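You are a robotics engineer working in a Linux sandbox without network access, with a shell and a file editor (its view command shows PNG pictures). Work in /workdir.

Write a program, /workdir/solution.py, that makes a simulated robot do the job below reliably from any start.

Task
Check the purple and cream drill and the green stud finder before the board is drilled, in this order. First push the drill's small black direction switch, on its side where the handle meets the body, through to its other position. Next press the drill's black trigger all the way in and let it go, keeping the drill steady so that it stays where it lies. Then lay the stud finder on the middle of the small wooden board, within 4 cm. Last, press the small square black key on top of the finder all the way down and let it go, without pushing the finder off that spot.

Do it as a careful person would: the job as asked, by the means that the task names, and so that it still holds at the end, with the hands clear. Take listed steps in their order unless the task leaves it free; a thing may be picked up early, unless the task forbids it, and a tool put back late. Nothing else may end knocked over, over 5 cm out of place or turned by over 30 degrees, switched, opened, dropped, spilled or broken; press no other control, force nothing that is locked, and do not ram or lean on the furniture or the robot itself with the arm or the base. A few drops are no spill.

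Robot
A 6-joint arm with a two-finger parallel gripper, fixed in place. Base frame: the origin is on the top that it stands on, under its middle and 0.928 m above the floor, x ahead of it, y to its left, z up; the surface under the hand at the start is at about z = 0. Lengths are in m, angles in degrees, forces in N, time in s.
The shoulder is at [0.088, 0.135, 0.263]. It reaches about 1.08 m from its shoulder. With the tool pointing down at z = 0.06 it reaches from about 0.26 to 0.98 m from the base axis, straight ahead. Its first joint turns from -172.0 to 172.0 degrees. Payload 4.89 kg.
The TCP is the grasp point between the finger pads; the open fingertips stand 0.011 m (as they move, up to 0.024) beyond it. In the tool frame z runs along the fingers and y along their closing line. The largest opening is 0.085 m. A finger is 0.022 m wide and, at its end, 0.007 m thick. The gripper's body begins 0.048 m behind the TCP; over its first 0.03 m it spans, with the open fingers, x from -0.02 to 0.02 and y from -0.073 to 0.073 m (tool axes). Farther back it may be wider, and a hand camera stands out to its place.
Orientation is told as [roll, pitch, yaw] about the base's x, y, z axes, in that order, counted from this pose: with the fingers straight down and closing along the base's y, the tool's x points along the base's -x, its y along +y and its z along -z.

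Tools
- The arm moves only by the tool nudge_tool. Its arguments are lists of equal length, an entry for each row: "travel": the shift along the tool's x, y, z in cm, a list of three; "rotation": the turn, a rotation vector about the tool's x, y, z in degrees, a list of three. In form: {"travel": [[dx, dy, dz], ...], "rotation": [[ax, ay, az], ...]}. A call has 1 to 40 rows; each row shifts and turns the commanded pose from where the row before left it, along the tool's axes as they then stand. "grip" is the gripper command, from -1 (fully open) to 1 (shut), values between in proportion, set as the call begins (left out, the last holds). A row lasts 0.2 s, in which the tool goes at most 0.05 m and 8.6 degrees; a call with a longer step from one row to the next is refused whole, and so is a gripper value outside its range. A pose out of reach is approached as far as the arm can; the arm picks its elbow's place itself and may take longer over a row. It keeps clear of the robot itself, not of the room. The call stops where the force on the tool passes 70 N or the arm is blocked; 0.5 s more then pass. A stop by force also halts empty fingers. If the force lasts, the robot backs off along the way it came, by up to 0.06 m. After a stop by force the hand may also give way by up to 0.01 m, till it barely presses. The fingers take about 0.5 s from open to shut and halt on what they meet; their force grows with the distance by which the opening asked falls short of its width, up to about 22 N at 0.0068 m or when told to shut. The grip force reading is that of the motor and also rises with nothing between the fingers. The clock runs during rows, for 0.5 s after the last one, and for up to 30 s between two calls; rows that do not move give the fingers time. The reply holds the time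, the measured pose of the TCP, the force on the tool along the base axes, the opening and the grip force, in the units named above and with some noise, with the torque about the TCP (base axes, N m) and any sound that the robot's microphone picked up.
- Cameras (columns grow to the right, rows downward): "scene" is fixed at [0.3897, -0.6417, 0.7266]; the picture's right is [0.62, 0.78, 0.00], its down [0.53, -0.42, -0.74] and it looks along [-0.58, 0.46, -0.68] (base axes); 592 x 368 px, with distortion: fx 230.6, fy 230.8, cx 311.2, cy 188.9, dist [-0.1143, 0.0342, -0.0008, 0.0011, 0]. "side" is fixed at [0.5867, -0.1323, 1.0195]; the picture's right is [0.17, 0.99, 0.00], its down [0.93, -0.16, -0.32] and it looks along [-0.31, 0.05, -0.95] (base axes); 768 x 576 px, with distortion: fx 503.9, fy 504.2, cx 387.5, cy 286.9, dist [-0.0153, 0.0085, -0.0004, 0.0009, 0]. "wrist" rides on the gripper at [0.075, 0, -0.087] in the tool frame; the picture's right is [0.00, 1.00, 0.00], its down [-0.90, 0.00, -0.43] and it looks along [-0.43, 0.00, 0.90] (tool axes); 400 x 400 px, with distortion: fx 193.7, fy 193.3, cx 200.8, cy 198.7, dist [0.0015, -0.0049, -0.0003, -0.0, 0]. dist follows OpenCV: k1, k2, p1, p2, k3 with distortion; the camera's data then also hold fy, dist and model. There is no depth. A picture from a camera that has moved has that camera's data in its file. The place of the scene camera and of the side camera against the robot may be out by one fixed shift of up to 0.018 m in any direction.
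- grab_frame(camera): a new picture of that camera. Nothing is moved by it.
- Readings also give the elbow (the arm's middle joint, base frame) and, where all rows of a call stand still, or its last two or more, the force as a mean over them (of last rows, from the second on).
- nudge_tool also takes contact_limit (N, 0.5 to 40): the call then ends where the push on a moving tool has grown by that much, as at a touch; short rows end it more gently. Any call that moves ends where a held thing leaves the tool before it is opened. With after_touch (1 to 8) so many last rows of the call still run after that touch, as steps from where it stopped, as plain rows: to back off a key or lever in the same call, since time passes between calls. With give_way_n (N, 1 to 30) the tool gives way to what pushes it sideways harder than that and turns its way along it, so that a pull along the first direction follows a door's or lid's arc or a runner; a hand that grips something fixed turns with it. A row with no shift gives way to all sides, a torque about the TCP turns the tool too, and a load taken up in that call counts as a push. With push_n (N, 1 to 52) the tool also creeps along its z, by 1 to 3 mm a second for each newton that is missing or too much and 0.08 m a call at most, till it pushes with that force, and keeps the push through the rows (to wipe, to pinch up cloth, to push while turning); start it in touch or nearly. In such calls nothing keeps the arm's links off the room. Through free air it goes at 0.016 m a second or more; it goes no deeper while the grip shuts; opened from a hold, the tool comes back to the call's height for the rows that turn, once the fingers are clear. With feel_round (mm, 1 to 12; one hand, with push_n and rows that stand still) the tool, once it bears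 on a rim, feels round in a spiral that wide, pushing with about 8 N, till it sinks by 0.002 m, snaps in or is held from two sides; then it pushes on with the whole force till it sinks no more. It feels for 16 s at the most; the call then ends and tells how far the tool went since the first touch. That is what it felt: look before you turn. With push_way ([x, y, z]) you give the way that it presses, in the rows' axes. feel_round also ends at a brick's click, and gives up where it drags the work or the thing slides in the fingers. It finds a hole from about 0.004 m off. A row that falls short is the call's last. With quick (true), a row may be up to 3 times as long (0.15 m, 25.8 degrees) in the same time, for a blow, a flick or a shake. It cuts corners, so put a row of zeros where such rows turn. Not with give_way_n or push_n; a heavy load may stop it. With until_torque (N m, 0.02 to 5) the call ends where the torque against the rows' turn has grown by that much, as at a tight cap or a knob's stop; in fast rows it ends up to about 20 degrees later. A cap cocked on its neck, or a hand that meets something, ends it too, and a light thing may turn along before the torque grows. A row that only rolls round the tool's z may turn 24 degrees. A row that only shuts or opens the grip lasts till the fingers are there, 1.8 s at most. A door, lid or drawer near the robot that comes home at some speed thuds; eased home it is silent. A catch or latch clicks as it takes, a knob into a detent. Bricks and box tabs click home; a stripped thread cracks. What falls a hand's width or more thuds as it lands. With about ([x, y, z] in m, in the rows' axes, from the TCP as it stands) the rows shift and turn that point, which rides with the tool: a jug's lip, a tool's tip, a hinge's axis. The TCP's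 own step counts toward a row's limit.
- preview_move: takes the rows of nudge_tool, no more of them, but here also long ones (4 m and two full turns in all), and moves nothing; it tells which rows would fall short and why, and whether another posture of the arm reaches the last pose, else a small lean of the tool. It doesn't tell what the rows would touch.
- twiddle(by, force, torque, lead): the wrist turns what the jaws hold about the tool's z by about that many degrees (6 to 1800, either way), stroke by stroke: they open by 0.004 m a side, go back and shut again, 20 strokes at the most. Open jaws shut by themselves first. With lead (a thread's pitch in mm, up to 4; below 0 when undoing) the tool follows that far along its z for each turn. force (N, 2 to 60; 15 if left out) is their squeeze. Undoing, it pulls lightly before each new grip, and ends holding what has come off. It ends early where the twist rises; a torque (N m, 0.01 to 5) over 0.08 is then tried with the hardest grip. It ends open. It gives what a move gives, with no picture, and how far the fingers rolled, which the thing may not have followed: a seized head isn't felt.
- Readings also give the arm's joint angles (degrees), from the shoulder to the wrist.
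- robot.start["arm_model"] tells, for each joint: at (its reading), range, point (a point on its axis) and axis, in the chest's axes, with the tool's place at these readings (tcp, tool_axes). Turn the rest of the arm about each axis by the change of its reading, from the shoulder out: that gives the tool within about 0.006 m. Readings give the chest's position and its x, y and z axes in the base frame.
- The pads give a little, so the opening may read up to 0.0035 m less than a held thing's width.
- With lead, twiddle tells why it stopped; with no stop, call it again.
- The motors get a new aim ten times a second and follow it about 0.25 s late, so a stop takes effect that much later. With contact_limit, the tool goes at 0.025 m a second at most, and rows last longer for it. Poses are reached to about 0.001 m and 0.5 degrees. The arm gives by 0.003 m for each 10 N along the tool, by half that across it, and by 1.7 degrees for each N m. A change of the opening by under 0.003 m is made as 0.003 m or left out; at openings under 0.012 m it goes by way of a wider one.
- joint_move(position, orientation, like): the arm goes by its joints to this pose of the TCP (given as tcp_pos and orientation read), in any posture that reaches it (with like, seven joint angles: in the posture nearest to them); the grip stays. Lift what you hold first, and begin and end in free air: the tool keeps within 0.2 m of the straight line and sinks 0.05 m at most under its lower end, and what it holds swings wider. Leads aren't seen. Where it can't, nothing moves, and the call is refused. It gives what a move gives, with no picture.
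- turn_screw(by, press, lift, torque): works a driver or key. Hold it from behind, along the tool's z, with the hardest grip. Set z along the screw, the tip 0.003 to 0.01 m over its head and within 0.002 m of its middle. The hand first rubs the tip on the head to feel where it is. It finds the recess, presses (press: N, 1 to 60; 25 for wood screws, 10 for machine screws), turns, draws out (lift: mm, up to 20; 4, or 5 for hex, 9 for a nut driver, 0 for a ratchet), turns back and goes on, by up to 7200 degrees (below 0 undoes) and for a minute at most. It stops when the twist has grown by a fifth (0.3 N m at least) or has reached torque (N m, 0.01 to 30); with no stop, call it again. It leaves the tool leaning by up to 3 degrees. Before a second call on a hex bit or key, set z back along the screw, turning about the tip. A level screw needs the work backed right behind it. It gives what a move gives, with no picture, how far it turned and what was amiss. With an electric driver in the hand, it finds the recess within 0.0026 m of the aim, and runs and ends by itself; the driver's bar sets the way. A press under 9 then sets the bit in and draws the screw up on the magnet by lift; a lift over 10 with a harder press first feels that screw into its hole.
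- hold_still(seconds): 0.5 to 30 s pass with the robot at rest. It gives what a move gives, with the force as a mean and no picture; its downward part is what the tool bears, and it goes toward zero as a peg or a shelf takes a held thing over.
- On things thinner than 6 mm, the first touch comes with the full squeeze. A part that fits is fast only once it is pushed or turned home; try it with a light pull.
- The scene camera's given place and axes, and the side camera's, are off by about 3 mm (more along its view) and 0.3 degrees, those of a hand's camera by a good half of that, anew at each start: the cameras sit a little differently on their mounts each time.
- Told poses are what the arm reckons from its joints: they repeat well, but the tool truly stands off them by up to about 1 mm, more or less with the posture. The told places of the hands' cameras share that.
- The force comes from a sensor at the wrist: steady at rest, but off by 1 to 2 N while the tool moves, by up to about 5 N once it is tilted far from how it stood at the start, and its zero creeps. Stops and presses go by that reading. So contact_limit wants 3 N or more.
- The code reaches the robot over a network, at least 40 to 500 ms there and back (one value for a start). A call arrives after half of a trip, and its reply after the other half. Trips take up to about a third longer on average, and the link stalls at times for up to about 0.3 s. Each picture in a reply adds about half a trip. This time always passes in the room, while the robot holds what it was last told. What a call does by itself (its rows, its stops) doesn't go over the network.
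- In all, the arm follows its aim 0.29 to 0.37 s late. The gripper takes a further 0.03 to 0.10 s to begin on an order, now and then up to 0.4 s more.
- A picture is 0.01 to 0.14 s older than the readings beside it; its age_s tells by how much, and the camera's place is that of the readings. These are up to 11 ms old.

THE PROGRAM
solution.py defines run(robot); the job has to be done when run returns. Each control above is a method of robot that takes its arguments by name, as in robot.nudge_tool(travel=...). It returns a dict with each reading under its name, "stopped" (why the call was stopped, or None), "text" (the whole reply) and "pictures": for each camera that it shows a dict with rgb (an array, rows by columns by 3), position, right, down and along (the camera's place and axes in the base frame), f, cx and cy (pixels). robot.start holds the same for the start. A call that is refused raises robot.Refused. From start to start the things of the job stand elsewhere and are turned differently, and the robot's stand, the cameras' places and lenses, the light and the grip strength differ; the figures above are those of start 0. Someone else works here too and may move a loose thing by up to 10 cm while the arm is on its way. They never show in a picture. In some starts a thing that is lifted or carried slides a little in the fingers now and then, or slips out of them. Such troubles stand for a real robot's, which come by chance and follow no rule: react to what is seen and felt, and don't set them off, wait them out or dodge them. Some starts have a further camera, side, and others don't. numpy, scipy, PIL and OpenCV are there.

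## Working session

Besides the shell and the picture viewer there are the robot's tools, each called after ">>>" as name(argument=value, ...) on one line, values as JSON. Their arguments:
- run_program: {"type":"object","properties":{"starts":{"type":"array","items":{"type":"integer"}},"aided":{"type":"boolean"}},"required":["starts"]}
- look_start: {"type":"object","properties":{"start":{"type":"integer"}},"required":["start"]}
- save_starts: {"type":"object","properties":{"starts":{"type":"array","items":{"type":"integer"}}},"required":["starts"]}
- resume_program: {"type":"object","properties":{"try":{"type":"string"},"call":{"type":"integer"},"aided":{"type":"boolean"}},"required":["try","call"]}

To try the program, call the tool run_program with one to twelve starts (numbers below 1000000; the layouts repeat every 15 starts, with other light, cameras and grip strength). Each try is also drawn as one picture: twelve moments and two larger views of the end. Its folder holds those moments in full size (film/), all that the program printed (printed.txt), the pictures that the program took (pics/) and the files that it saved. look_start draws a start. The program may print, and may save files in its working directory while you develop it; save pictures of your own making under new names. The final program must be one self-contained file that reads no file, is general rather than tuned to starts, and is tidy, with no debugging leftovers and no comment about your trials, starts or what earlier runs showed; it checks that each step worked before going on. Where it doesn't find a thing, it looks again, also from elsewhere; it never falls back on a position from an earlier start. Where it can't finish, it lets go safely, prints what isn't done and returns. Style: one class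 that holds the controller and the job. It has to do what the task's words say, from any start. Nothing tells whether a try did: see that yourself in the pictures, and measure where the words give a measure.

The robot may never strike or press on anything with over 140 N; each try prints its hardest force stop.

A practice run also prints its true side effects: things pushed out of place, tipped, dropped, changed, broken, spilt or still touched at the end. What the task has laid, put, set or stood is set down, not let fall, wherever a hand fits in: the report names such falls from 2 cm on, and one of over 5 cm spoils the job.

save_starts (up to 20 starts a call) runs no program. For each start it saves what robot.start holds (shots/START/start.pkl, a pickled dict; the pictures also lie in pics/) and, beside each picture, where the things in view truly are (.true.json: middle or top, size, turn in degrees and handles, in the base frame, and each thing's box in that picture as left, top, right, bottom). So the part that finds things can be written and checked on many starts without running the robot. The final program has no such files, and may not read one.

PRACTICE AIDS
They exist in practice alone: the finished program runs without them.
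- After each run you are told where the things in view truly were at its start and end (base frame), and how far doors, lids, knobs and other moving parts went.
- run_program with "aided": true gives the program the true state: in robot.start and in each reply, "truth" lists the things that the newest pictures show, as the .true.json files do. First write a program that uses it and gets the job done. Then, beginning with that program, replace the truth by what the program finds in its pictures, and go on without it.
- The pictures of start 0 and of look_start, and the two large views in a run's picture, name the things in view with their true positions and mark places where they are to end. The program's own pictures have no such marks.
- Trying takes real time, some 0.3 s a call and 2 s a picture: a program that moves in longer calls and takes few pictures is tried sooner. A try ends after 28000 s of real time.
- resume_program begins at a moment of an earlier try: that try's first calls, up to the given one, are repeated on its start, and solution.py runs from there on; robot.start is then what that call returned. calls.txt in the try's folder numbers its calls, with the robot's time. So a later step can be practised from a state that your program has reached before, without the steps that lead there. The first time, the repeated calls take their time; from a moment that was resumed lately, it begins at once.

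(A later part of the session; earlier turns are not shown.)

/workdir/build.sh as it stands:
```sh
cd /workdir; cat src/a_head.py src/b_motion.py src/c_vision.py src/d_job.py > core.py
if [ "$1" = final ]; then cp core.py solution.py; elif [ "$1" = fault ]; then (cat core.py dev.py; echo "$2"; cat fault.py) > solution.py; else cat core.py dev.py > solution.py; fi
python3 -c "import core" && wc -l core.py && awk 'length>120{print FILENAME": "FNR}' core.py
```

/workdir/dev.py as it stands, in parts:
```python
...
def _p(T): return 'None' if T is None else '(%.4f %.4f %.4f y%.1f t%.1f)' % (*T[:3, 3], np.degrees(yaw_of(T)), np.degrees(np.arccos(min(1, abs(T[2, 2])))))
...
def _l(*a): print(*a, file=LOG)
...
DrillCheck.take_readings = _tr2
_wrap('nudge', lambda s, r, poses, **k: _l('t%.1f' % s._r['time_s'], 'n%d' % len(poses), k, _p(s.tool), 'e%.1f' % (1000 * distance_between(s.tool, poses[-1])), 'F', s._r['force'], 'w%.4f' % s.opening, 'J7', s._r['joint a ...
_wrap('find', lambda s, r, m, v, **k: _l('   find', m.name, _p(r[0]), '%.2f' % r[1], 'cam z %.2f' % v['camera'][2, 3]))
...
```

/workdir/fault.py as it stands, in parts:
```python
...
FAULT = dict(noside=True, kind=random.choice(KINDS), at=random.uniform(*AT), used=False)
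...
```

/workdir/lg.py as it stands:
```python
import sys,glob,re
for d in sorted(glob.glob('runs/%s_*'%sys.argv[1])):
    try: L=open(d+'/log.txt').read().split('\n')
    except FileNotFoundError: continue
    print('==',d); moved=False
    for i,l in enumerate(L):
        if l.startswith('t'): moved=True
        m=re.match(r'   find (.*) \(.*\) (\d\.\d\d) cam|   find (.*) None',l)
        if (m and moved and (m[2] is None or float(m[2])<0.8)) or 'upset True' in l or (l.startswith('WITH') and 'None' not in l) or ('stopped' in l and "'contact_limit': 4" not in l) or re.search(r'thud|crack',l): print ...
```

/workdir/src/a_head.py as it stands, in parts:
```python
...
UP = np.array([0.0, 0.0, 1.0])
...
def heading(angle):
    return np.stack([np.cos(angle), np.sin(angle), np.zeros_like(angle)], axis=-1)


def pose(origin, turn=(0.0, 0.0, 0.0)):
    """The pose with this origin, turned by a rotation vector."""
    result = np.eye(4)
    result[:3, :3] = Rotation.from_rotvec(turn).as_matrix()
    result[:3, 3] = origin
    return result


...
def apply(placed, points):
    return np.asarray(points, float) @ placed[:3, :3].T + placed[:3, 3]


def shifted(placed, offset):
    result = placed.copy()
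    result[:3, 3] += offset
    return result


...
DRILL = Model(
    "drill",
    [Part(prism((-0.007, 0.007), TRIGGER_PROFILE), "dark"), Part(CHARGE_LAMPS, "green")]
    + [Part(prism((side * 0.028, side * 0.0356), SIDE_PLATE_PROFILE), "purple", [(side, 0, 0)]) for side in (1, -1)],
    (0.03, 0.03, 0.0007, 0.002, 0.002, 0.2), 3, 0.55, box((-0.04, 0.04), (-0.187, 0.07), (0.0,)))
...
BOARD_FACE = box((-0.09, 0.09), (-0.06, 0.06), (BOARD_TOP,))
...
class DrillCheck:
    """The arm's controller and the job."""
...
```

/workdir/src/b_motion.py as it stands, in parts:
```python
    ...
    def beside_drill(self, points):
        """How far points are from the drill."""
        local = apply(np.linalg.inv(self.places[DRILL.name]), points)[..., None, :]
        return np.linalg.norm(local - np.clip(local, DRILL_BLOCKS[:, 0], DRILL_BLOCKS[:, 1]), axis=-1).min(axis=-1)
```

>>> run_program(starts=[39,53,43,50,120,121,123,126,129,131])

```text
start 39: the program ran to its end; ended at 160 s after 101 calls; force stops 0; side effects: none; picture: runs/016_start39/film.png
truly, at the start (base frame, m): cordless drill direction switch middle [0.281, -0.228, 0.087], slid to 0.004 (shut -0.004, open 0.004); cordless drill trigger middle [0.301, -0.213, 0.1], slid to -0.0 (shut 0.0, open 0.008); stud finder middle [0.338, -0.392, 0.014], turned 53.0 degrees; stain sample board middle [0.528, -0.193, 0.009], turned 49.0 degrees; stud finder key middle [0.34, -0.389, 0.029], slid to -0.0 (shut 0.0, open 0.003); cordless drill chuck middle [0.276, -0.24, 0.173], turned to -0.0 degrees (shut 0.0, open 360.0); cordless drill middle [0.308, -0.205, 0.067], turned 137.0 degrees
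truly, at the end (base frame, m): cordless drill direction switch middle [0.287, -0.234, 0.087], slid to -0.004 (shut -0.004, open 0.004); cordless drill trigger middle [0.301, -0.213, 0.1], slid to -0.0 (shut 0.0, open 0.008); stud finder middle [0.519, -0.187, 0.032], turned -161.0 degrees; stain sample board middle [0.528, -0.193, 0.009], turned 49.0 degrees; stud finder key middle [0.516, -0.188, 0.047], slid to -0.0 (shut 0.0, open 0.003); cordless drill chuck middle [0.276, -0.24, 0.173], turned to -19505.5 degrees (shut 0.0, open 360.0); cordless drill battery middle [0.384, -0.126, 0.055], turned 137.0 degrees; cordless drill middle [0.308, -0.206, 0.067], turned 137.0 degrees
truly, parts that move: cordless drill direction switch slides from -4 (shut) to 4 (open) mm: 4 at the start, -4 to 4 on the way, -4 at the end; cordless drill trigger slides from 0 (shut) to 8 (open) mm: -0 at the start, -0 to 8 on the way, -0 at the end; stud finder key slides from 0 (shut) to 3 (open) mm: -0 at the start, -0 to 3 on the way, -0 at the end; cordless drill chuck turns from 0 (shut) to 360 (open) degrees: -0 at the start, -19505.5 to -0 on the way, -19505.5 at the end; phone side key slides from 0 (shut) to 1 (open) mm: -0 at the start, -0 to -0 on the way, -0 at the end
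All four steps are done.

start 53: the program ran to its end; ended at 142 s after 96 calls; force stops 0; side effects: none; picture: runs/016_start53/film.png
truly, at the start (base frame, m): cordless drill trigger middle [0.301, -0.213, 0.1], slid to -0.0 (shut 0.0, open 0.008); stud finder middle [0.392, -0.442, 0.014], turned 73.0 degrees; stain sample board middle [0.573, -0.142, 0.009], turned 13.0 degrees; stud finder key middle [0.393, -0.439, 0.029], slid to -0.0 (shut 0.0, open 0.003); cordless drill chuck middle [0.276, -0.24, 0.173], turned to -0.0 degrees (shut 0.0, open 360.0); cordless drill middle [0.308, -0.206, 0.067], turned 137.0 degrees
truly, at the end (base frame, m): cordless drill direction switch middle [0.287, -0.234, 0.087], slid to -0.004 (shut -0.004, open 0.004); cordless drill trigger middle [0.301, -0.214, 0.1], slid to -0.0 (shut 0.0, open 0.008); stud finder middle [0.569, -0.14, 0.032], turned 133.0 degrees; stain sample board middle [0.574, -0.142, 0.009], turned 13.0 degrees; stud finder key middle [0.567, -0.138, 0.047], slid to -0.0 (shut 0.0, open 0.003); cordless drill battery middle [0.384, -0.126, 0.055], turned 137.0 degrees; cordless drill chuck middle [0.276, -0.24, 0.173], turned to -17851.3 degrees (shut 0.0, open 360.0); cordless drill middle [0.308, -0.206, 0.067], turned 137.0 degrees
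truly, parts that move: cordless drill trigger slides from 0 (shut) to 8 (open) mm: -0 at the start, -0 to 8 on the way, -0 at the end; stud finder key slides from 0 (shut) to 3 (open) mm: -0 at the start, -0 to 3 on the way, -0 at the end; cordless drill chuck turns from 0 (shut) to 360 (open) degrees: -0 at the start, -17851.3 to -0 on the way, -17851.3 at the end; cordless drill direction switch slides from -4 (shut) to 4 (open) mm: 4 at the start, -4 to 4 on the way, -4 at the end; phone side key slides from 0 (shut) to 1 (open) mm: -0 at the start, -0 to -0 on the way, -0 at the end
All four steps are done.

start 43: the program ran to its end; ended at 165 s after 103 calls; force stops 0; side effects: none; picture: runs/016_start43/film.png
truly, at the start (base frame, m): cordless drill trigger middle [0.301, -0.213, 0.1], slid to -0.0 (shut 0.0, open 0.008); stud finder middle [0.453, -0.504, 0.014], turned 8.0 degrees; stain sample board middle [0.477, -0.23, 0.009], turned 40.0 degrees; stud finder key middle [0.456, -0.504, 0.029], slid to -0.0 (shut 0.0, open 0.003); cordless drill chuck middle [0.276, -0.24, 0.173], turned to -0.0 degrees (shut 0.0, open 360.0); cordless drill middle [0.308, -0.205, 0.067], turned 137.0 degrees; cordless drill battery middle [0.384, -0.126, 0.055], turned 137.0 degrees
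truly, at the end (base frame, m): cordless drill direction switch middle [0.287, -0.234, 0.087], slid to -0.004 (shut -0.004, open 0.004); cordless drill trigger middle [0.301, -0.213, 0.1], slid to -0.0 (shut 0.0, open 0.008); stud finder middle [0.474, -0.238, 0.032], turned 100.0 degrees; stain sample board middle [0.477, -0.23, 0.009], turned 40.0 degrees; stud finder key middle [0.473, -0.235, 0.047], slid to -0.0 (shut 0.0, open 0.003); cordless drill chuck middle [0.276, -0.24, 0.173], turned to -18583.8 degrees (shut 0.0, open 360.0); cordless drill battery middle [0.384, -0.126, 0.055], turned 137.0 degrees; cordless drill middle [0.308, -0.206, 0.067], turned 137.0 degrees
truly, parts that move: cordless drill trigger slides from 0 (shut) to 8 (open) mm: -0 at the start, -0 to 8 on the way, -0 at the end; stud finder key slides from 0 (shut) to 3 (open) mm: -0 at the start, -0 to 3 on the way, -0 at the end; cordless drill chuck turns from 0 (shut) to 360 (open) degrees: -0 at the start, -18583.8 to -0 on the way, -18583.8 at the end; cordless drill direction switch slides from -4 (shut) to 4 (open) mm: 4 at the start, -4 to 4 on the way, -4 at the end
Setback while trying to lay the stud finder on the middle of the board: the stud finder has been moved.
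All four steps are done.

start 50: the program ran to its end; ended at 165 s after 98 calls; force stops 0; side effects: none; picture: runs/016_start50/film.png
truly, at the start (base frame, m): cordless drill trigger middle [0.301, -0.213, 0.1], slid to -0.0 (shut 0.0, open 0.008); stud finder middle [0.504, -0.476, 0.014], turned 129.0 degrees; stain sample board middle [0.462, -0.298, 0.009], turned 41.0 degrees; stud finder key middle [0.502, -0.474, 0.029], slid to -0.0 (shut 0.0, open 0.003); cordless drill chuck middle [0.276, -0.24, 0.173], turned to -0.0 degrees (shut 0.0, open 360.0)
truly, at the end (base frame, m): cordless drill direction switch middle [0.287, -0.234, 0.087], slid to -0.004 (shut -0.004, open 0.004); cordless drill trigger middle [0.301, -0.213, 0.1], slid to -0.0 (shut 0.0, open 0.008); stud finder middle [0.466, -0.305, 0.032], turned -79.0 degrees; stain sample board middle [0.462, -0.298, 0.009], turned 41.0 degrees; stud finder key middle [0.466, -0.308, 0.047], slid to -0.0 (shut 0.0, open 0.003); cordless drill chuck middle [0.276, -0.24, 0.173], turned to -19716.2 degrees (shut 0.0, open 360.0); cordless drill middle [0.308, -0.206, 0.067], turned 137.0 degrees; cordless drill battery middle [0.384, -0.126, 0.055], turned 137.0 degrees
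truly, parts that move: cordless drill trigger slides from 0 (shut) to 8 (open) mm: -0 at the start, -0 to 8 on the way, -0 at the end; stud finder key slides from 0 (shut) to 3 (open) mm: -0 at the start, -0 to 3 on the way, -0 at the end; cordless drill chuck turns from 0 (shut) to 360 (open) degrees: -0 at the start, -19716.2 to -0 on the way, -19716.2 at the end; cordless drill direction switch slides from -4 (shut) to 4 (open) mm: 4 at the start, -4 to 4 on the way, -4 at the end; phone side key slides from 0 (shut) to 1 (open) mm: -0 at the start, -0 to -0 on the way, -0 at the end
All four steps are done.

start 120: the program ran to its end; ended at 136 s after 91 calls; force stops 0; side effects: none; picture: runs/016_start120/film.png
truly, at the start (base frame, m): cordless drill trigger middle [0.301, -0.213, 0.1], slid to -0.0 (shut 0.0, open 0.008); stud finder middle [0.593, -0.228, 0.014], turned 40.0 degrees; stain sample board middle [0.489, -0.091, 0.009], turned 109.0 degrees; stud finder key middle [0.595, -0.226, 0.029], slid to -0.0 (shut 0.0, open 0.003); cordless drill chuck middle [0.276, -0.24, 0.173], turned to -0.0 degrees (shut 0.0, open 360.0)
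truly, at the end (base frame, m): cordless drill direction switch middle [0.287, -0.234, 0.087], slid to -0.004 (shut -0.004, open 0.004); cordless drill trigger middle [0.301, -0.214, 0.1], slid to -0.0 (shut 0.0, open 0.008); stud finder middle [0.512, -0.094, 0.032], turned -26.0 degrees; stain sample board middle [0.489, -0.091, 0.009], turned 109.0 degrees; stud finder key middle [0.515, -0.096, 0.047], slid to -0.0 (shut 0.0, open 0.003); cordless drill battery middle [0.384, -0.126, 0.055], turned 137.0 degrees; cordless drill chuck middle [0.276, -0.24, 0.173], turned to -15776.7 degrees (shut 0.0, open 360.0); cordless drill middle [0.308, -0.206, 0.067], turned 137.0 degrees; phone side key middle [0.354, 0.062, 0.007], slid to -0.0 (shut 0.0, open 0.001); phone middle [0.315, 0.087, 0.006], turned -65.0 degrees
truly, parts that move: cordless drill trigger slides from 0 (shut) to 8 (open) mm: -0 at the start, -0 to 8 on the way, -0 at the end; stud finder key slides from 0 (shut) to 3 (open) mm: -0 at the start, -0 to 3 on the way, -0 at the end; cordless drill chuck turns from 0 (shut) to 360 (open) degrees: -0 at the start, -15776.7 to -0 on the way, -15776.7 at the end; cordless drill direction switch slides from -4 (shut) to 4 (open) mm: 4 at the start, -4 to 4 on the way, -4 at the end; phone side key slides from 0 (shut) to 1 (open) mm: -0 at the start, -0 to -0 on the way, -0 at the end
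All four steps are done.

start 121: the program ran to its end; ended at 151 s after 92 calls; force stops 0; side effects: none; picture: runs/016_start121/film.png
truly, at the start (base frame, m): cordless drill direction switch middle [0.281, -0.228, 0.087], slid to 0.004 (shut -0.004, open 0.004); cordless drill trigger middle [0.301, -0.213, 0.1], slid to -0.0 (shut 0.0, open 0.008); stud finder middle [0.53, -0.405, 0.014], turned 63.0 degrees; stain sample board middle [0.685, -0.256, 0.009], turned 62.0 degrees; stud finder key middle [0.531, -0.402, 0.029], slid to -0.0 (shut 0.0, open 0.003); cordless drill chuck middle [0.276, -0.24, 0.173], turned to -0.0 degrees (shut 0.0, open 360.0); cordless drill middle [0.308, -0.205, 0.067], turned 137.0 degrees
truly, at the end (base frame, m): cordless drill direction switch middle [0.287, -0.234, 0.087], slid to -0.004 (shut -0.004, open 0.004); cordless drill trigger middle [0.301, -0.213, 0.1], slid to -0.0 (shut 0.0, open 0.008); stud finder middle [0.672, -0.257, 0.032], turned 122.0 degrees; stain sample board middle [0.685, -0.256, 0.009], turned 62.0 degrees; stud finder key middle [0.671, -0.254, 0.047], slid to -0.0 (shut 0.0, open 0.003); cordless drill battery middle [0.384, -0.126, 0.055], turned 137.0 degrees; cordless drill chuck middle [0.276, -0.24, 0.173], turned to -16206.1 degrees (shut 0.0, open 360.0)
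truly, parts that move: cordless drill direction switch slides from -4 (shut) to 4 (open) mm: 4 at the start, -4 to 4 on the way, -4 at the end; cordless drill trigger slides from 0 (shut) to 8 (open) mm: -0 at the start, -0 to 8 on the way, -0 at the end; stud finder key slides from 0 (shut) to 3 (open) mm: -0 at the start, -0 to 3 on the way, -0 at the end; cordless drill chuck turns from 0 (shut) to 360 (open) degrees: -0 at the start, -16206.1 to -0 on the way, -16206.1 at the end; phone side key slides from 0 (shut) to 1 (open) mm: -0 at the start, -0 to -0 on the way, -0 at the end
All four steps are done.

start 123: the program ran to its end; ended at 194 s after 128 calls; force stops 0; side effects: none; picture: runs/016_start123/film.png
truly, at the start (base frame, m): cordless drill trigger middle [0.301, -0.213, 0.1], slid to -0.0 (shut 0.0, open 0.008); stud finder middle [0.441, -0.452, 0.014], turned -86.0 degrees; stain sample board middle [0.678, -0.236, 0.009], turned -15.0 degrees; stud finder key middle [0.441, -0.455, 0.029], slid to -0.0 (shut 0.0, open 0.003); cordless drill chuck middle [0.276, -0.24, 0.173], turned to -0.0 degrees (shut 0.0, open 360.0)
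truly, at the end (base frame, m): cordless drill trigger middle [0.301, -0.213, 0.1], slid to -0.0 (shut 0.0, open 0.008); stud finder middle [0.669, -0.243, 0.032], turned -60.0 degrees; stain sample board middle [0.678, -0.236, 0.009], turned -15.0 degrees; stud finder key middle [0.67, -0.245, 0.047], slid to -0.0 (shut 0.0, open 0.003); cordless drill battery middle [0.384, -0.126, 0.055], turned 137.0 degrees; cordless drill chuck middle [0.276, -0.24, 0.173], turned to -17779.0 degrees (shut 0.0, open 360.0)
truly, parts that move: cordless drill trigger slides from 0 (shut) to 8 (open) mm: -0 at the start, -0 to 8 on the way, -0 at the end; stud finder key slides from 0 (shut) to 3 (open) mm: -0 at the start, -0 to 3 on the way, -0 at the end; cordless drill chuck turns from 0 (shut) to 360 (open) degrees: -0 at the start, -17779 to -0 on the way, -17779 at the end; cordless drill direction switch slides from -4 (shut) to 4 (open) mm: 4 at the start, -4 to 4 on the way, -4 at the end; phone side key slides from 0 (shut) to 1 (open) mm: -0 at the start, -0 to -0 on the way, -0 at the end
Setback while trying to lay the stud finder on the middle of the board: the move was stopped: stopped in row 5: the held thing left the tool; the commanded pose is now the measured one.
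Setback while trying to lay the stud finder on the middle of the board: the move was stopped: stopped in row 5: the held thing left the tool; the commanded pose is now the measured one.
All four steps are done.

start 126: the program ran to its end; ended at 156 s after 91 calls; force stops 0; side effects: none; picture: runs/016_start126/film.png
truly, at the start (base frame, m): cordless drill direction switch middle [0.281, -0.228, 0.087], slid to 0.004 (shut -0.004, open 0.004); cordless drill trigger middle [0.301, -0.213, 0.1], slid to -0.0 (shut 0.0, open 0.008); stud finder middle [0.488, -0.293, 0.014], turned 131.0 degrees; stain sample board middle [0.726, -0.27, 0.009], turned -140.0 degrees; stud finder key middle [0.486, -0.29, 0.029], slid to -0.0 (shut 0.0, open 0.003); cordless drill chuck middle [0.276, -0.24, 0.173], turned to -0.0 degrees (shut 0.0, open 360.0); cordless drill middle [0.308, -0.205, 0.067], turned 137.0 degrees
truly, at the end (base frame, m): cordless drill direction switch middle [0.287, -0.234, 0.087], slid to -0.004 (shut -0.004, open 0.004); cordless drill trigger middle [0.301, -0.213, 0.1], slid to -0.0 (shut 0.0, open 0.008); stud finder middle [0.715, -0.264, 0.032], turned 175.0 degrees; stain sample board middle [0.726, -0.27, 0.009], turned -140.0 degrees; stud finder key middle [0.712, -0.263, 0.047], slid to -0.0 (shut 0.0, open 0.003)
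truly, parts that move: cordless drill direction switch slides from -4 (shut) to 4 (open) mm: 4 at the start, -4 to 4 on the way, -4 at the end; cordless drill trigger slides from 0 (shut) to 8 (open) mm: -0 at the start, -0 to 8 on the way, -0 at the end; stud finder key slides from 0 (shut) to 3 (open) mm: -0 at the start, -0 to 3 on the way, -0 at the end; cordless drill chuck turns from 0 (shut) to 360 (open) degrees: -0 at the start, -20050.9 to -0 on the way, -20050.9 at the end; phone side key slides from 0 (shut) to 1 (open) mm: -0 at the start, -0 to -0 on the way, -0 at the end
All four steps are done.

start 129: the program ran to its end; ended at 147 s after 98 calls; force stops 0; side effects: none; picture: runs/016_start129/film.png
truly, at the start (base frame, m): cordless drill direction switch middle [0.281, -0.228, 0.087], slid to 0.004 (shut -0.004, open 0.004); cordless drill trigger middle [0.301, -0.213, 0.1], slid to -0.0 (shut 0.0, open 0.008); stud finder middle [0.338, -0.392, 0.014], turned 53.0 degrees; stain sample board middle [0.528, -0.193, 0.009], turned 49.0 degrees; stud finder key middle [0.34, -0.389, 0.029], slid to -0.0 (shut 0.0, open 0.003); cordless drill battery middle [0.384, -0.126, 0.055], turned 137.0 degrees; cordless drill chuck middle [0.276, -0.24, 0.173], turned to -0.0 degrees (shut 0.0, open 360.0); phone middle [0.332, 0.105, 0.006], turned -65.0 degrees; cordless drill middle [0.308, -0.205, 0.067], turned 137.0 degrees
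truly, at the end (base frame, m): cordless drill direction switch middle [0.287, -0.234, 0.087], slid to -0.004 (shut -0.004, open 0.004); cordless drill trigger middle [0.301, -0.213, 0.1], slid to -0.0 (shut 0.0, open 0.008); stud finder middle [0.52, -0.185, 0.032], turned -101.0 degrees; stain sample board middle [0.528, -0.193, 0.009], turned 49.0 degrees; stud finder key middle [0.519, -0.188, 0.047], slid to -0.0 (shut 0.0, open 0.003); cordless drill chuck middle [0.276, -0.24, 0.173], turned to -17288.5 degrees (shut 0.0, open 360.0); cordless drill battery middle [0.384, -0.126, 0.055], turned 137.0 degrees; cordless drill middle [0.308, -0.206, 0.067], turned 137.0 degrees
truly, parts that move: cordless drill direction switch slides from -4 (shut) to 4 (open) mm: 4 at the start, -4 to 4 on the way, -4 at the end; cordless drill trigger slides from 0 (shut) to 8 (open) mm: -0 at the start, -0 to 8 on the way, -0 at the end; stud finder key slides from 0 (shut) to 3 (open) mm: -0 at the start, -0 to 3 on the way, -0 at the end; cordless drill chuck turns from 0 (shut) to 360 (open) degrees: -0 at the start, -17288.5 to -0 on the way, -17288.5 at the end; phone side key slides from 0 (shut) to 1 (open) mm: -0 at the start, -0 to -0 on the way, -0 at the end
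All four steps are done.

start 131: the program ran to its end; ended at 144 s after 93 calls; force stops 0; side effects: none; picture: runs/016_start131/film.png
truly, at the start (base frame, m): cordless drill direction switch middle [0.281, -0.228, 0.087], slid to 0.004 (shut -0.004, open 0.004); cordless drill trigger middle [0.301, -0.213, 0.1], slid to -0.0 (shut 0.0, open 0.008); stud finder middle [0.422, -0.44, 0.014], turned -41.0 degrees; stain sample board middle [0.484, -0.261, 0.009], turned -99.0 degrees; stud finder key middle [0.424, -0.442, 0.029], slid to -0.0 (shut 0.0, open 0.003); cordless drill chuck middle [0.276, -0.24, 0.173], turned to -0.0 degrees (shut 0.0, open 360.0)
truly, at the end (base frame, m): cordless drill direction switch middle [0.287, -0.234, 0.087], slid to -0.004 (shut -0.004, open 0.004); cordless drill trigger middle [0.301, -0.213, 0.1], slid to -0.0 (shut 0.0, open 0.008); stud finder middle [0.491, -0.269, 0.032], turned -9.0 degrees; stain sample board middle [0.485, -0.261, 0.009], turned -99.0 degrees; stud finder key middle [0.494, -0.269, 0.047], slid to -0.0 (shut 0.0, open 0.003); cordless drill chuck middle [0.276, -0.24, 0.173], turned to -16880.7 degrees (shut 0.0, open 360.0); cordless drill battery middle [0.384, -0.126, 0.055], turned 137.0 degrees; cordless drill middle [0.308, -0.206, 0.067], turned 137.0 degrees
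truly, parts that move: cordless drill direction switch slides from -4 (shut) to 4 (open) mm: 4 at the start, -4 to 4 on the way, -4 at the end; cordless drill trigger slides from 0 (shut) to 8 (open) mm: -0 at the start, -0 to 8 on the way, -0 at the end; stud finder key slides from 0 (shut) to 3 (open) mm: -0 at the start, -0 to 3 on the way, -0 at the end; cordless drill chuck turns from 0 (shut) to 360 (open) degrees: -0 at the start, -16880.7 to -0 on the way, -16880.7 at the end
All four steps are done.
```

```bash
cd /workdir && python3 lg.py 016 | cut -c1-130; grep -n -A12 "grip': -0.0823" runs/016_start123/log.txt | grep -v -e route -e "find" | cut -c1-140; sed -n 60,70p runs/016_start123/calls.txt | cut -c1-200
```

```text
== runs/016_start120
== runs/016_start121
  75    find stud finder (0.5297 -0.4038 0.0000 y62.9 t0.0) 0.75 cam z 0.18
== runs/016_start123
  84 t97.0 n5 {} (0.4800 -0.3897 0.0672 y95.0 t0.4) e12.1 F [-0.4, 0.1, 0.3] w0.0462 J7 28.8 click stopped in row 5: the held thin
  85 WITHDRAW the move was stopped: stopped in row 5: the held thing left the tool; the commanded pose is now the measured one
  106 t123.5 n5 {} (0.4562 -0.4299 0.0665 y92.6 t0.1) e1.4 F [0.8, -0.6, -0.4] w0.0462 J7 26.9  stopped in row 5: the held thing l
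  107 WITHDRAW the move was stopped: stopped in row 5: the held thing left the tool; the commanded pose is now the measured one
== runs/016_start126
  87    find board (0.7243 -0.2686 -0.0000 y39.6 t0.0) 0.00 cam z 0.16
== runs/016_start129
  93    find board (0.4103 -0.2632 0.0000 y116.0 t0.0) 0.23 cam z 0.17
  96    find board (0.5266 -0.1918 0.0000 y49.5 t0.0) 0.00 cam z 0.17
== runs/016_start131
  91    find board (0.4832 -0.2612 0.0001 y81.1 t0.0) 0.72 cam z 0.15
  94    find board (0.4833 -0.2611 -0.0000 y80.9 t0.0) 0.75 cam z 0.15
== runs/016_start39
  92    find board (0.4306 -0.2820 -0.0000 y130.2 t0.0) 0.35 cam z 0.17
  95    find board (0.5276 -0.1933 -0.0000 y49.3 t0.0) 0.00 cam z 0.17
  98    find board (0.5273 -0.1930 -0.0000 y49.3 t0.0) 0.00 cam z 0.17
  99    upset True (0.5161 -0.1865 0.0411 y-160.9 t3.4) in hand (-0.0107 0.0001 0.0261 y0.1 t8.5)
  102    find board (0.5273 -0.1925 -0.0000 y49.2 t0.0) 0.00 cam z 0.17
== runs/016_start43
  77 WITHDRAW the stud finder has been moved
  106    find board (0.4765 -0.2324 -0.0001 y39.3 t0.0) 0.00 cam z 0.14
== runs/016_start50
  15    find drill (0.2835 -0.2328 -0.0000 y137.2 t0.0) 0.72 cam z 0.47
  94    find board (0.4582 -0.2975 0.0000 y41.4 t0.0) 0.00 cam z 0.16
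  100    find board (0.4624 -0.2976 -0.0000 y41.3 t0.0) 0.68 cam z 0.16
== runs/016_start53
  16    find drill (0.2859 -0.2333 0.0000 y138.0 t0.0) 0.77 cam z 0.47
  84    find stud finder (0.3927 -0.4416 0.0000 y73.6 t0.0) 0.77 cam z 0.11
80:t92.1 n1 {'grip': -0.08235294117647052} (0.4394 -0.4517 0.0243 y94.5 t0.1) e0.1 F [0.2, 0.0, 1.0] w0.0599 J7 22.3  
81-t93.9 n5 {} (0.4399 -0.4519 0.0675 y94.6 t0.4) e0.5 F [1.4, -0.9, -2.6] w0.0599 J7 22.5  
83-   upset False (0.4398 -0.4518 0.0437 y-85.4 t0.4) in hand (-0.0000 0.0000 0.0238 y180.0 t0.0)
84-t95.5 n1 {'contact_limit': 8} (0.4474 -0.4397 0.0676 y94.5 t0.4) e0.3 F [0.2, -0.2, -2.0] w0.0599 J7 23.7  
85-t97.0 n5 {} (0.4800 -0.3897 0.0672 y95.0 t0.4) e12.1 F [-0.4, 0.1, 0.3] w0.0462 J7 28.8 click stopped in row 5: the held thing left the t
86-WITHDRAW the move was stopped: stopped in row 5: the held thing left the tool; the commanded pose is now the measured one
87-t98.2 n1 {'grip': np.float64(-0.7411764705882351)} (0.4802 -0.3894 0.0672 y95.0 t0.4) e0.4 F [-0.1, -0.3, 0.2] w0.0744 J7 28.8  
88-t100.6 n8 {} (0.4802 -0.3894 0.3404 y95.0 t0.4) e0.4 F [0.7, 0.5, -0.4] w0.0744 J7 28.8  
89-t101.8 n1 {'grip': -1.0} (0.4803 -0.3895 0.3404 y95.0 t0.4) e0.1 F [0.6, 1.0, -0.7] w0.0851 J7 28.8  
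91-t104.9 n11 {} (0.3771 -0.2037 0.3798 y151.5 t19.3) e0.7 F [0.2, -0.1, -0.7] w0.0851 J7 -30.6  
--
106:t121.9 n1 {'grip': -0.08235294117647052} (0.4563 -0.4305 0.0241 y92.5 t0.1) e0.2 F [0.5, -0.5, 0.9] w0.0599 J7 26.9  
107-t123.5 n5 {} (0.4562 -0.4299 0.0665 y92.6 t0.1) e1.4 F [0.8, -0.6, -0.4] w0.0462 J7 26.9  stopped in row 5: the held thing left the tool
108-WITHDRAW the move was stopped: stopped in row 5: the held thing left the tool; the commanded pose is now the measured one
109-t124.7 n1 {'grip': np.float64(-0.7411764705882351)} (0.4561 -0.4298 0.0667 y92.6 t0.1) e0.2 F [1.1, -0.6, -0.3] w0.0744 J7 26.9  
110-t127.1 n8 {} (0.4557 -0.4303 0.3402 y92.6 t0.1) e0.7 F [0.9, 1.0, -1.0] w0.0744 J7 26.8  
111-t128.2 n1 {'grip': -1.0} (0.4558 -0.4304 0.3402 y92.6 t0.1) e0.1 F [0.8, 1.2, -0.9] w0.0851 J7 26.8  
113-t131.3 n11 {} (0.3689 -0.2167 0.3800 y149.5 t19.5) e0.6 F [0.9, -0.5, -1.8] w0.0851 J7 -30.9  
116-   grasp (0.0000 0.0000 0.0238 y180.0 t0.0)
117-t132.7 n1 {'grip': -0.7411764705882351} (0.3691 -0.2170 0.3798 y149.5 t19.5) e0.4 F [1.0, -0.7, -1.4] w0.0744 J7 -30.9  
--
128:t148.4 n1 {'grip': -0.08235294117647052} (0.4556 -0.4303 0.0236 y92.2 t0.1) e0.1 F [0.7, -0.3, 0.3] w0.0599 J7 27.1  
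129-t150.2 n5 {} (0.4553 -0.4296 0.0670 y92.2 t0.1) e1.1 F [0.4, 0.0, -2.9] w0.0599 J7 27.2  
131-   upset False (0.4553 -0.4296 0.0432 y-87.8 t0.1) in hand (-0.0000 0.0000 0.0238 y180.0 t0.0)
132-t152.4 n6 {} (0.5017 -0.3568 0.0678 y92.2 t0.1) e0.7 F [0.5, 0.0, -2.0] w0.0599 J7 35.2  
133-   upset False (0.5017 -0.3568 0.0440 y-87.8 t0.1) in hand (-0.0000 0.0000 0.0238 y180.0 t0.0)
134-t154.5 n6 {} (0.5601 -0.2949 0.0676 y97.8 t0.3) e0.4 F [-0.6, 0.3, -2.0] w0.0599 J7 38.2  
135-   upset False (0.5602 -0.2948 0.0438 y-82.2 t0.3) in hand (-0.0000 0.0000 0.0238 y180.0 t0.0)
136-t156.6 n6 {} (0.6404 -0.2553 0.0667 y114.7 t0.5) e1.0 F [-0.2, 0.0, -1.6] w0.0599 J7 29.3  
138-   upset False (0.6406 -0.2554 0.0429 y-65.3 t0.5) in hand (-0.0000 0.0000 0.0238 y180.0 t0.0)
139-t157.8 n1 {} (0.6531 -0.2494 0.0679 y117.8 t0.4) e0.9 F [0.2, 0.2, -1.9] w0.0599 J7 27.5  
140-t159.2 n1 {'contact_limit': 8} (0.6682 -0.2421 0.0683 y120.7 t0.2) e1.2 F [-0.2, -0.1, -1.2] w0.0599 J7 25.7  
60 94.1 s grab_frame
61 95.5 s nudge_tool
62 97.0 s nudge_tool
63 98.2 s nudge_tool
64 100.6 s nudge_tool
65 101.8 s nudge_tool
66 104.9 s nudge_tool
67 104.9 s grab_frame
68 106.4 s nudge_tool
69 109.6 s nudge_tool
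70 111.4 s nudge_tool
```

```bash
cd /workdir && cat >> fault.py <<'E'
_cf = DrillCheck.carry_finder
def _cf2(self):
    if FAULT['kind'] == 'board' and not FAULT['used']:
        FAULT['used'] = True
        b = self.places['board']
        for _ in range(200):
            n = shifted(b, random.uniform(.05, .09) * heading(random.uniform(0, 7))) @ pose((0, 0, 0), random.uniform(-.15, .15) * UP)
            c = apply(n, BOARD_FACE)
            if (c[:, 0] + c[:, 1]).max() < 0.6 and (c[:, 0] - c[:, 1]).max() < 1.07 and self.beside_drill(c).min() > 0.01 and self.beside_drill(n[:3, 3]) > 0.07: break
        _l('BOARD belief', _p(n)); self.places['board'] = n
    return _cf(self)
DrillCheck.carry_finder = _cf2
_tk = DrillCheck.track
def _tk2(self, m, v):
    r = _tk(self, m, v)
    if FAULT['kind'] == 'drill' and not FAULT['used'] and m is DRILL and random.random() < 0.4:
        FAULT['used'] = True
        r = self.places['drill'] = shifted(r, 0.07 * heading(random.uniform(0, 7))); _l('DRILL belief', _p(r))
    return r
DrillCheck.track = _tk2
E
sed -i "s/'w%.4f' % s.opening,/'w%.4f' % s.opening, 'g', s._r['grip_force'],/" dev.py
sh build.sh fault "KINDS=['board','board','board','none']; AT=(0.07,0.125); CRAMP=True"
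```

```text
985 core.py
```

>>> run_program(starts=[34,36,38,40,44])

```text
start 34: the program ran to its end; ended at 353 s after 201 calls; force stops 1, the hardest at 70 N; side effects: none; picture: runs/017_start34/film.png
truly, at the start (base frame, m): cordless drill trigger middle [0.301, -0.213, 0.1], slid to -0.0 (shut 0.0, open 0.008); stud finder middle [0.443, -0.529, 0.014], turned 148.0 degrees; stain sample board middle [0.664, -0.279, 0.009], turned 70.0 degrees; stud finder key middle [0.44, -0.527, 0.029], slid to -0.0 (shut 0.0, open 0.003); cordless drill chuck middle [0.276, -0.24, 0.173], turned to -0.0 degrees (shut 0.0, open 360.0); cordless drill battery middle [0.384, -0.126, 0.055], turned 137.0 degrees; cordless drill middle [0.308, -0.205, 0.067], turned 137.0 degrees
truly, at the end (base frame, m): cordless drill trigger middle [0.301, -0.213, 0.1], slid to -0.0 (shut 0.0, open 0.008); stud finder middle [0.652, -0.281, 0.032], turned -171.0 degrees; stain sample board middle [0.664, -0.279, 0.009], turned 70.0 degrees; stud finder key middle [0.649, -0.281, 0.047], slid to -0.0 (shut 0.0, open 0.003); cordless drill chuck middle [0.276, -0.24, 0.173], turned to -19234.5 degrees (shut 0.0, open 360.0); cordless drill battery middle [0.384, -0.126, 0.055], turned 137.0 degrees; cordless drill middle [0.308, -0.206, 0.067], turned 137.0 degrees
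truly, parts that move: cordless drill trigger slides from 0 (shut) to 8 (open) mm: -0 at the start, -0 to 8 on the way, -0 at the end; stud finder key slides from 0 (shut) to 3 (open) mm: -0 at the start, -0 to 3 on the way, -0 at the end; cordless drill chuck turns from 0 (shut) to 360 (open) degrees: -0 at the start, -19234.5 to -0 on the way, -19234.5 at the end; cordless drill direction switch slides from -4 (shut) to 4 (open) mm: 4 at the start, -4 to 4 on the way, -4 at the end; phone side key slides from 0 (shut) to 1 (open) mm: -0 at the start, -0 to -0 on the way, -0 at the end
FAULT board 0.082
Setback while trying to lay the stud finder on the middle of the board: the stud finder has been moved.
Setback while trying to lay the stud finder on the middle of the board: the move was stopped: stopped in row 2: the force on the tool changed by as much as was asked; the commanded pose now lies on the row's line, as far along as the tool got.
Setback while trying to lay the stud finder on the middle of the board: the move was stopped: stopped in row 1: the force on the tool changed by as much as was asked; the commanded pose now lies on the row's line, as far along as the tool got.
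Setback while trying to lay the stud finder on the middle of the board: the move was stopped: stopped in row 1: the force on the tool changed by as much as was asked; the commanded pose now lies on the row's line, as far along as the tool got.
Setback while trying to lay the stud finder on the middle of the board: the move was stopped: stopped in row 13: the force on the tool passed its limit at 70 N (the readings are from after the stop); the commanded pose is now the measured one.
Setback while trying to lay the stud finder on the middle of the board: the move was stopped: stopped in row 1: the force on the tool changed by as much as was asked; the commanded pose now lies on the row's line, as far along as the tool got.
Setback while trying to lay the stud finder on the middle of the board: the move was stopped: stopped in row 1: the force on the tool changed by as much as was asked; the commanded pose now lies on the row's line, as far along as the tool got.
Setback while trying to lay the stud finder on the middle of the board: the move was stopped: stopped in row 2: the force on the tool changed by as much as was asked; the commanded pose now lies on the row's line, as far along as the tool got.
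Setback while trying to lay the stud finder on the middle of the board: the arm fell short of its goal.
All four steps are done.

start 36: the program ran to its end; ended at 238 s after 129 calls; force stops 0; side effects: none; picture: runs/017_start36/film.png
truly, at the start (base frame, m): cordless drill trigger middle [0.301, -0.213, 0.1], slid to -0.0 (shut 0.0, open 0.008); stud finder middle [0.488, -0.293, 0.014], turned 131.0 degrees; stain sample board middle [0.726, -0.27, 0.009], turned -140.0 degrees; stud finder key middle [0.486, -0.29, 0.029], slid to -0.0 (shut 0.0, open 0.003); cordless drill chuck middle [0.276, -0.24, 0.173], turned to -0.0 degrees (shut 0.0, open 360.0); cordless drill middle [0.308, -0.205, 0.067], turned 137.0 degrees
truly, at the end (base frame, m): cordless drill trigger middle [0.301, -0.214, 0.1], slid to -0.0 (shut 0.0, open 0.008); stud finder middle [0.72, -0.266, 0.032], turned 175.0 degrees; stain sample board middle [0.726, -0.27, 0.009], turned -140.0 degrees; stud finder key middle [0.717, -0.266, 0.047], slid to -0.0 (shut 0.0, open 0.003)
truly, parts that move: cordless drill trigger slides from 0 (shut) to 8 (open) mm: -0 at the start, -0 to 8 on the way, -0 at the end; stud finder key slides from 0 (shut) to 3 (open) mm: -0 at the start, -0 to 3 on the way, -0 at the end; cordless drill chuck turns from 0 (shut) to 360 (open) degrees: -0 at the start, -24309.8 to -0 on the way, -24309.8 at the end; cordless drill direction switch slides from -4 (shut) to 4 (open) mm: 4 at the start, -4 to 4 on the way, -4 at the end; phone side key slides from 0 (shut) to 1 (open) mm: -0 at the start, -0 to -0 on the way, -0 at the end
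FAULT board 0.105
Setback while trying to lay the stud finder on the middle of the board: the board has been moved.
All four steps are done.

start 38: the program ran to its end; ended at 221 s after 145 calls; force stops 0; side effects: none; picture: runs/017_start38/film.png
truly, at the start (base frame, m): cordless drill direction switch middle [0.281, -0.229, 0.087], slid to 0.004 (shut -0.004, open 0.004); cordless drill trigger middle [0.301, -0.213, 0.1], slid to -0.0 (shut 0.0, open 0.008); stud finder middle [0.392, -0.442, 0.014], turned 73.0 degrees; stain sample board middle [0.573, -0.142, 0.009], turned 13.0 degrees; stud finder key middle [0.393, -0.439, 0.029], slid to -0.0 (shut 0.0, open 0.003); cordless drill chuck middle [0.276, -0.24, 0.173], turned to -0.0 degrees (shut 0.0, open 360.0); cordless drill middle [0.308, -0.206, 0.067], turned 137.0 degrees; cordless drill battery middle [0.384, -0.126, 0.055], turned 137.0 degrees
truly, at the end (base frame, m): cordless drill direction switch middle [0.287, -0.234, 0.087], slid to -0.004 (shut -0.004, open 0.004); cordless drill trigger middle [0.301, -0.213, 0.1], slid to -0.0 (shut 0.0, open 0.008); stud finder middle [0.572, -0.141, 0.032], turned 133.0 degrees; stain sample board middle [0.574, -0.142, 0.009], turned 13.0 degrees; stud finder key middle [0.57, -0.139, 0.047], slid to -0.0 (shut 0.0, open 0.003); cordless drill battery middle [0.384, -0.126, 0.055], turned 137.0 degrees; cordless drill chuck middle [0.276, -0.24, 0.173], turned to -16322.0 degrees (shut 0.0, open 360.0); cordless drill middle [0.308, -0.206, 0.067], turned 137.0 degrees; phone side key middle [0.39, 0.098, 0.007], slid to -0.0 (shut 0.0, open 0.001)
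truly, parts that move: cordless drill direction switch slides from -4 (shut) to 4 (open) mm: 4 at the start, -4 to 4 on the way, -4 at the end; cordless drill trigger slides from 0 (shut) to 8 (open) mm: -0 at the start, -0 to 8 on the way, -0 at the end; stud finder key slides from 0 (shut) to 3 (open) mm: -0 at the start, -0 to 3 on the way, -0 at the end; cordless drill chuck turns from 0 (shut) to 360 (open) degrees: -0 at the start, -16322 to -0 on the way, -16322 at the end; phone side key slides from 0 (shut) to 1 (open) mm: -0 at the start, -0 to -0 on the way, -0 at the end
FAULT board 0.116
Setback while trying to lay the stud finder on the middle of the board: the move was stopped: stopped in row 5: the held thing left the tool; the commanded pose is now the measured one.
Setback while trying to lay the stud finder on the middle of the board: the stud finder has been moved.
All four steps are done.

start 40: the program ran to its end; ended at 184 s after 114 calls; force stops 0; side effects: none; picture: runs/017_start40/film.png
truly, at the start (base frame, m): cordless drill trigger middle [0.301, -0.213, 0.1], slid to -0.0 (shut 0.0, open 0.008); stud finder middle [0.39, -0.445, 0.014], turned 8.0 degrees; stain sample board middle [0.577, -0.247, 0.009], turned 107.0 degrees; stud finder key middle [0.393, -0.444, 0.029], slid to -0.0 (shut 0.0, open 0.003); cordless drill chuck middle [0.276, -0.24, 0.173], turned to -0.0 degrees (shut 0.0, open 360.0)
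truly, at the end (base frame, m): cordless drill direction switch middle [0.287, -0.234, 0.087], slid to -0.004 (shut -0.004, open 0.004); cordless drill trigger middle [0.301, -0.214, 0.1], slid to -0.0 (shut 0.0, open 0.008); stud finder middle [0.567, -0.246, 0.032], turned 62.0 degrees; stain sample board middle [0.577, -0.248, 0.009], turned 107.0 degrees; stud finder key middle [0.569, -0.244, 0.047], slid to -0.0 (shut 0.0, open 0.003); cordless drill chuck middle [0.276, -0.24, 0.173], turned to -17056.8 degrees (shut 0.0, open 360.0); cordless drill battery middle [0.384, -0.126, 0.055], turned 137.0 degrees; cordless drill middle [0.308, -0.206, 0.067], turned 137.0 degrees
truly, parts that move: cordless drill trigger slides from 0 (shut) to 8 (open) mm: -0 at the start, -0 to 8 on the way, -0 at the end; stud finder key slides from 0 (shut) to 3 (open) mm: -0 at the start, -0 to 3 on the way, -0 at the end; cordless drill chuck turns from 0 (shut) to 360 (open) degrees: -0 at the start, -17056.8 to -0 on the way, -17056.8 at the end; cordless drill direction switch slides from -4 (shut) to 4 (open) mm: 4 at the start, -4 to 4 on the way, -4 at the end; phone side key slides from 0 (shut) to 1 (open) mm: -0 at the start, -0 to -0 on the way, -0 at the end
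FAULT board 0.117
All four steps are done.

start 44: the program ran to its end; ended at 167 s after 111 calls; force stops 0; side effects: none; picture: runs/017_start44/film.png
truly, at the start (base frame, m): cordless drill direction switch middle [0.281, -0.229, 0.087], slid to 0.004 (shut -0.004, open 0.004); cordless drill trigger middle [0.301, -0.213, 0.1], slid to -0.0 (shut 0.0, open 0.008); stud finder middle [0.559, -0.366, 0.014], turned 144.0 degrees; stain sample board middle [0.687, -0.195, 0.009], turned 116.0 degrees; stud finder key middle [0.557, -0.364, 0.029], slid to -0.0 (shut 0.0, open 0.003); cordless drill chuck middle [0.276, -0.24, 0.173], turned to -0.0 degrees (shut 0.0, open 360.0); cordless drill middle [0.308, -0.206, 0.067], turned 137.0 degrees
truly, at the end (base frame, m): cordless drill direction switch middle [0.287, -0.234, 0.087], slid to -0.004 (shut -0.004, open 0.004); cordless drill trigger middle [0.301, -0.213, 0.1], slid to -0.0 (shut 0.0, open 0.008); stud finder middle [0.681, -0.202, 0.032], turned 161.0 degrees; stain sample board middle [0.687, -0.195, 0.009], turned 116.0 degrees; stud finder key middle [0.678, -0.201, 0.047], slid to -0.0 (shut 0.0, open 0.003); cordless drill battery middle [0.384, -0.126, 0.055], turned 137.0 degrees; cordless drill chuck middle [0.276, -0.24, 0.173], turned to -16161.6 degrees (shut 0.0, open 360.0)
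truly, parts that move: cordless drill direction switch slides from -4 (shut) to 4 (open) mm: 4 at the start, -4 to 4 on the way, -4 at the end; cordless drill trigger slides from 0 (shut) to 8 (open) mm: -0 at the start, -0 to 8 on the way, -0 at the end; stud finder key slides from 0 (shut) to 3 (open) mm: -0 at the start, -0 to 3 on the way, -0 at the end; cordless drill chuck turns from 0 (shut) to 360 (open) degrees: -0 at the start, -16161.6 to -0 on the way, -16161.6 at the end; phone side key slides from 0 (shut) to 1 (open) mm: -0 at the start, -0 to -0 on the way, -0 at the end
FAULT board 0.074
All four steps are done.
```

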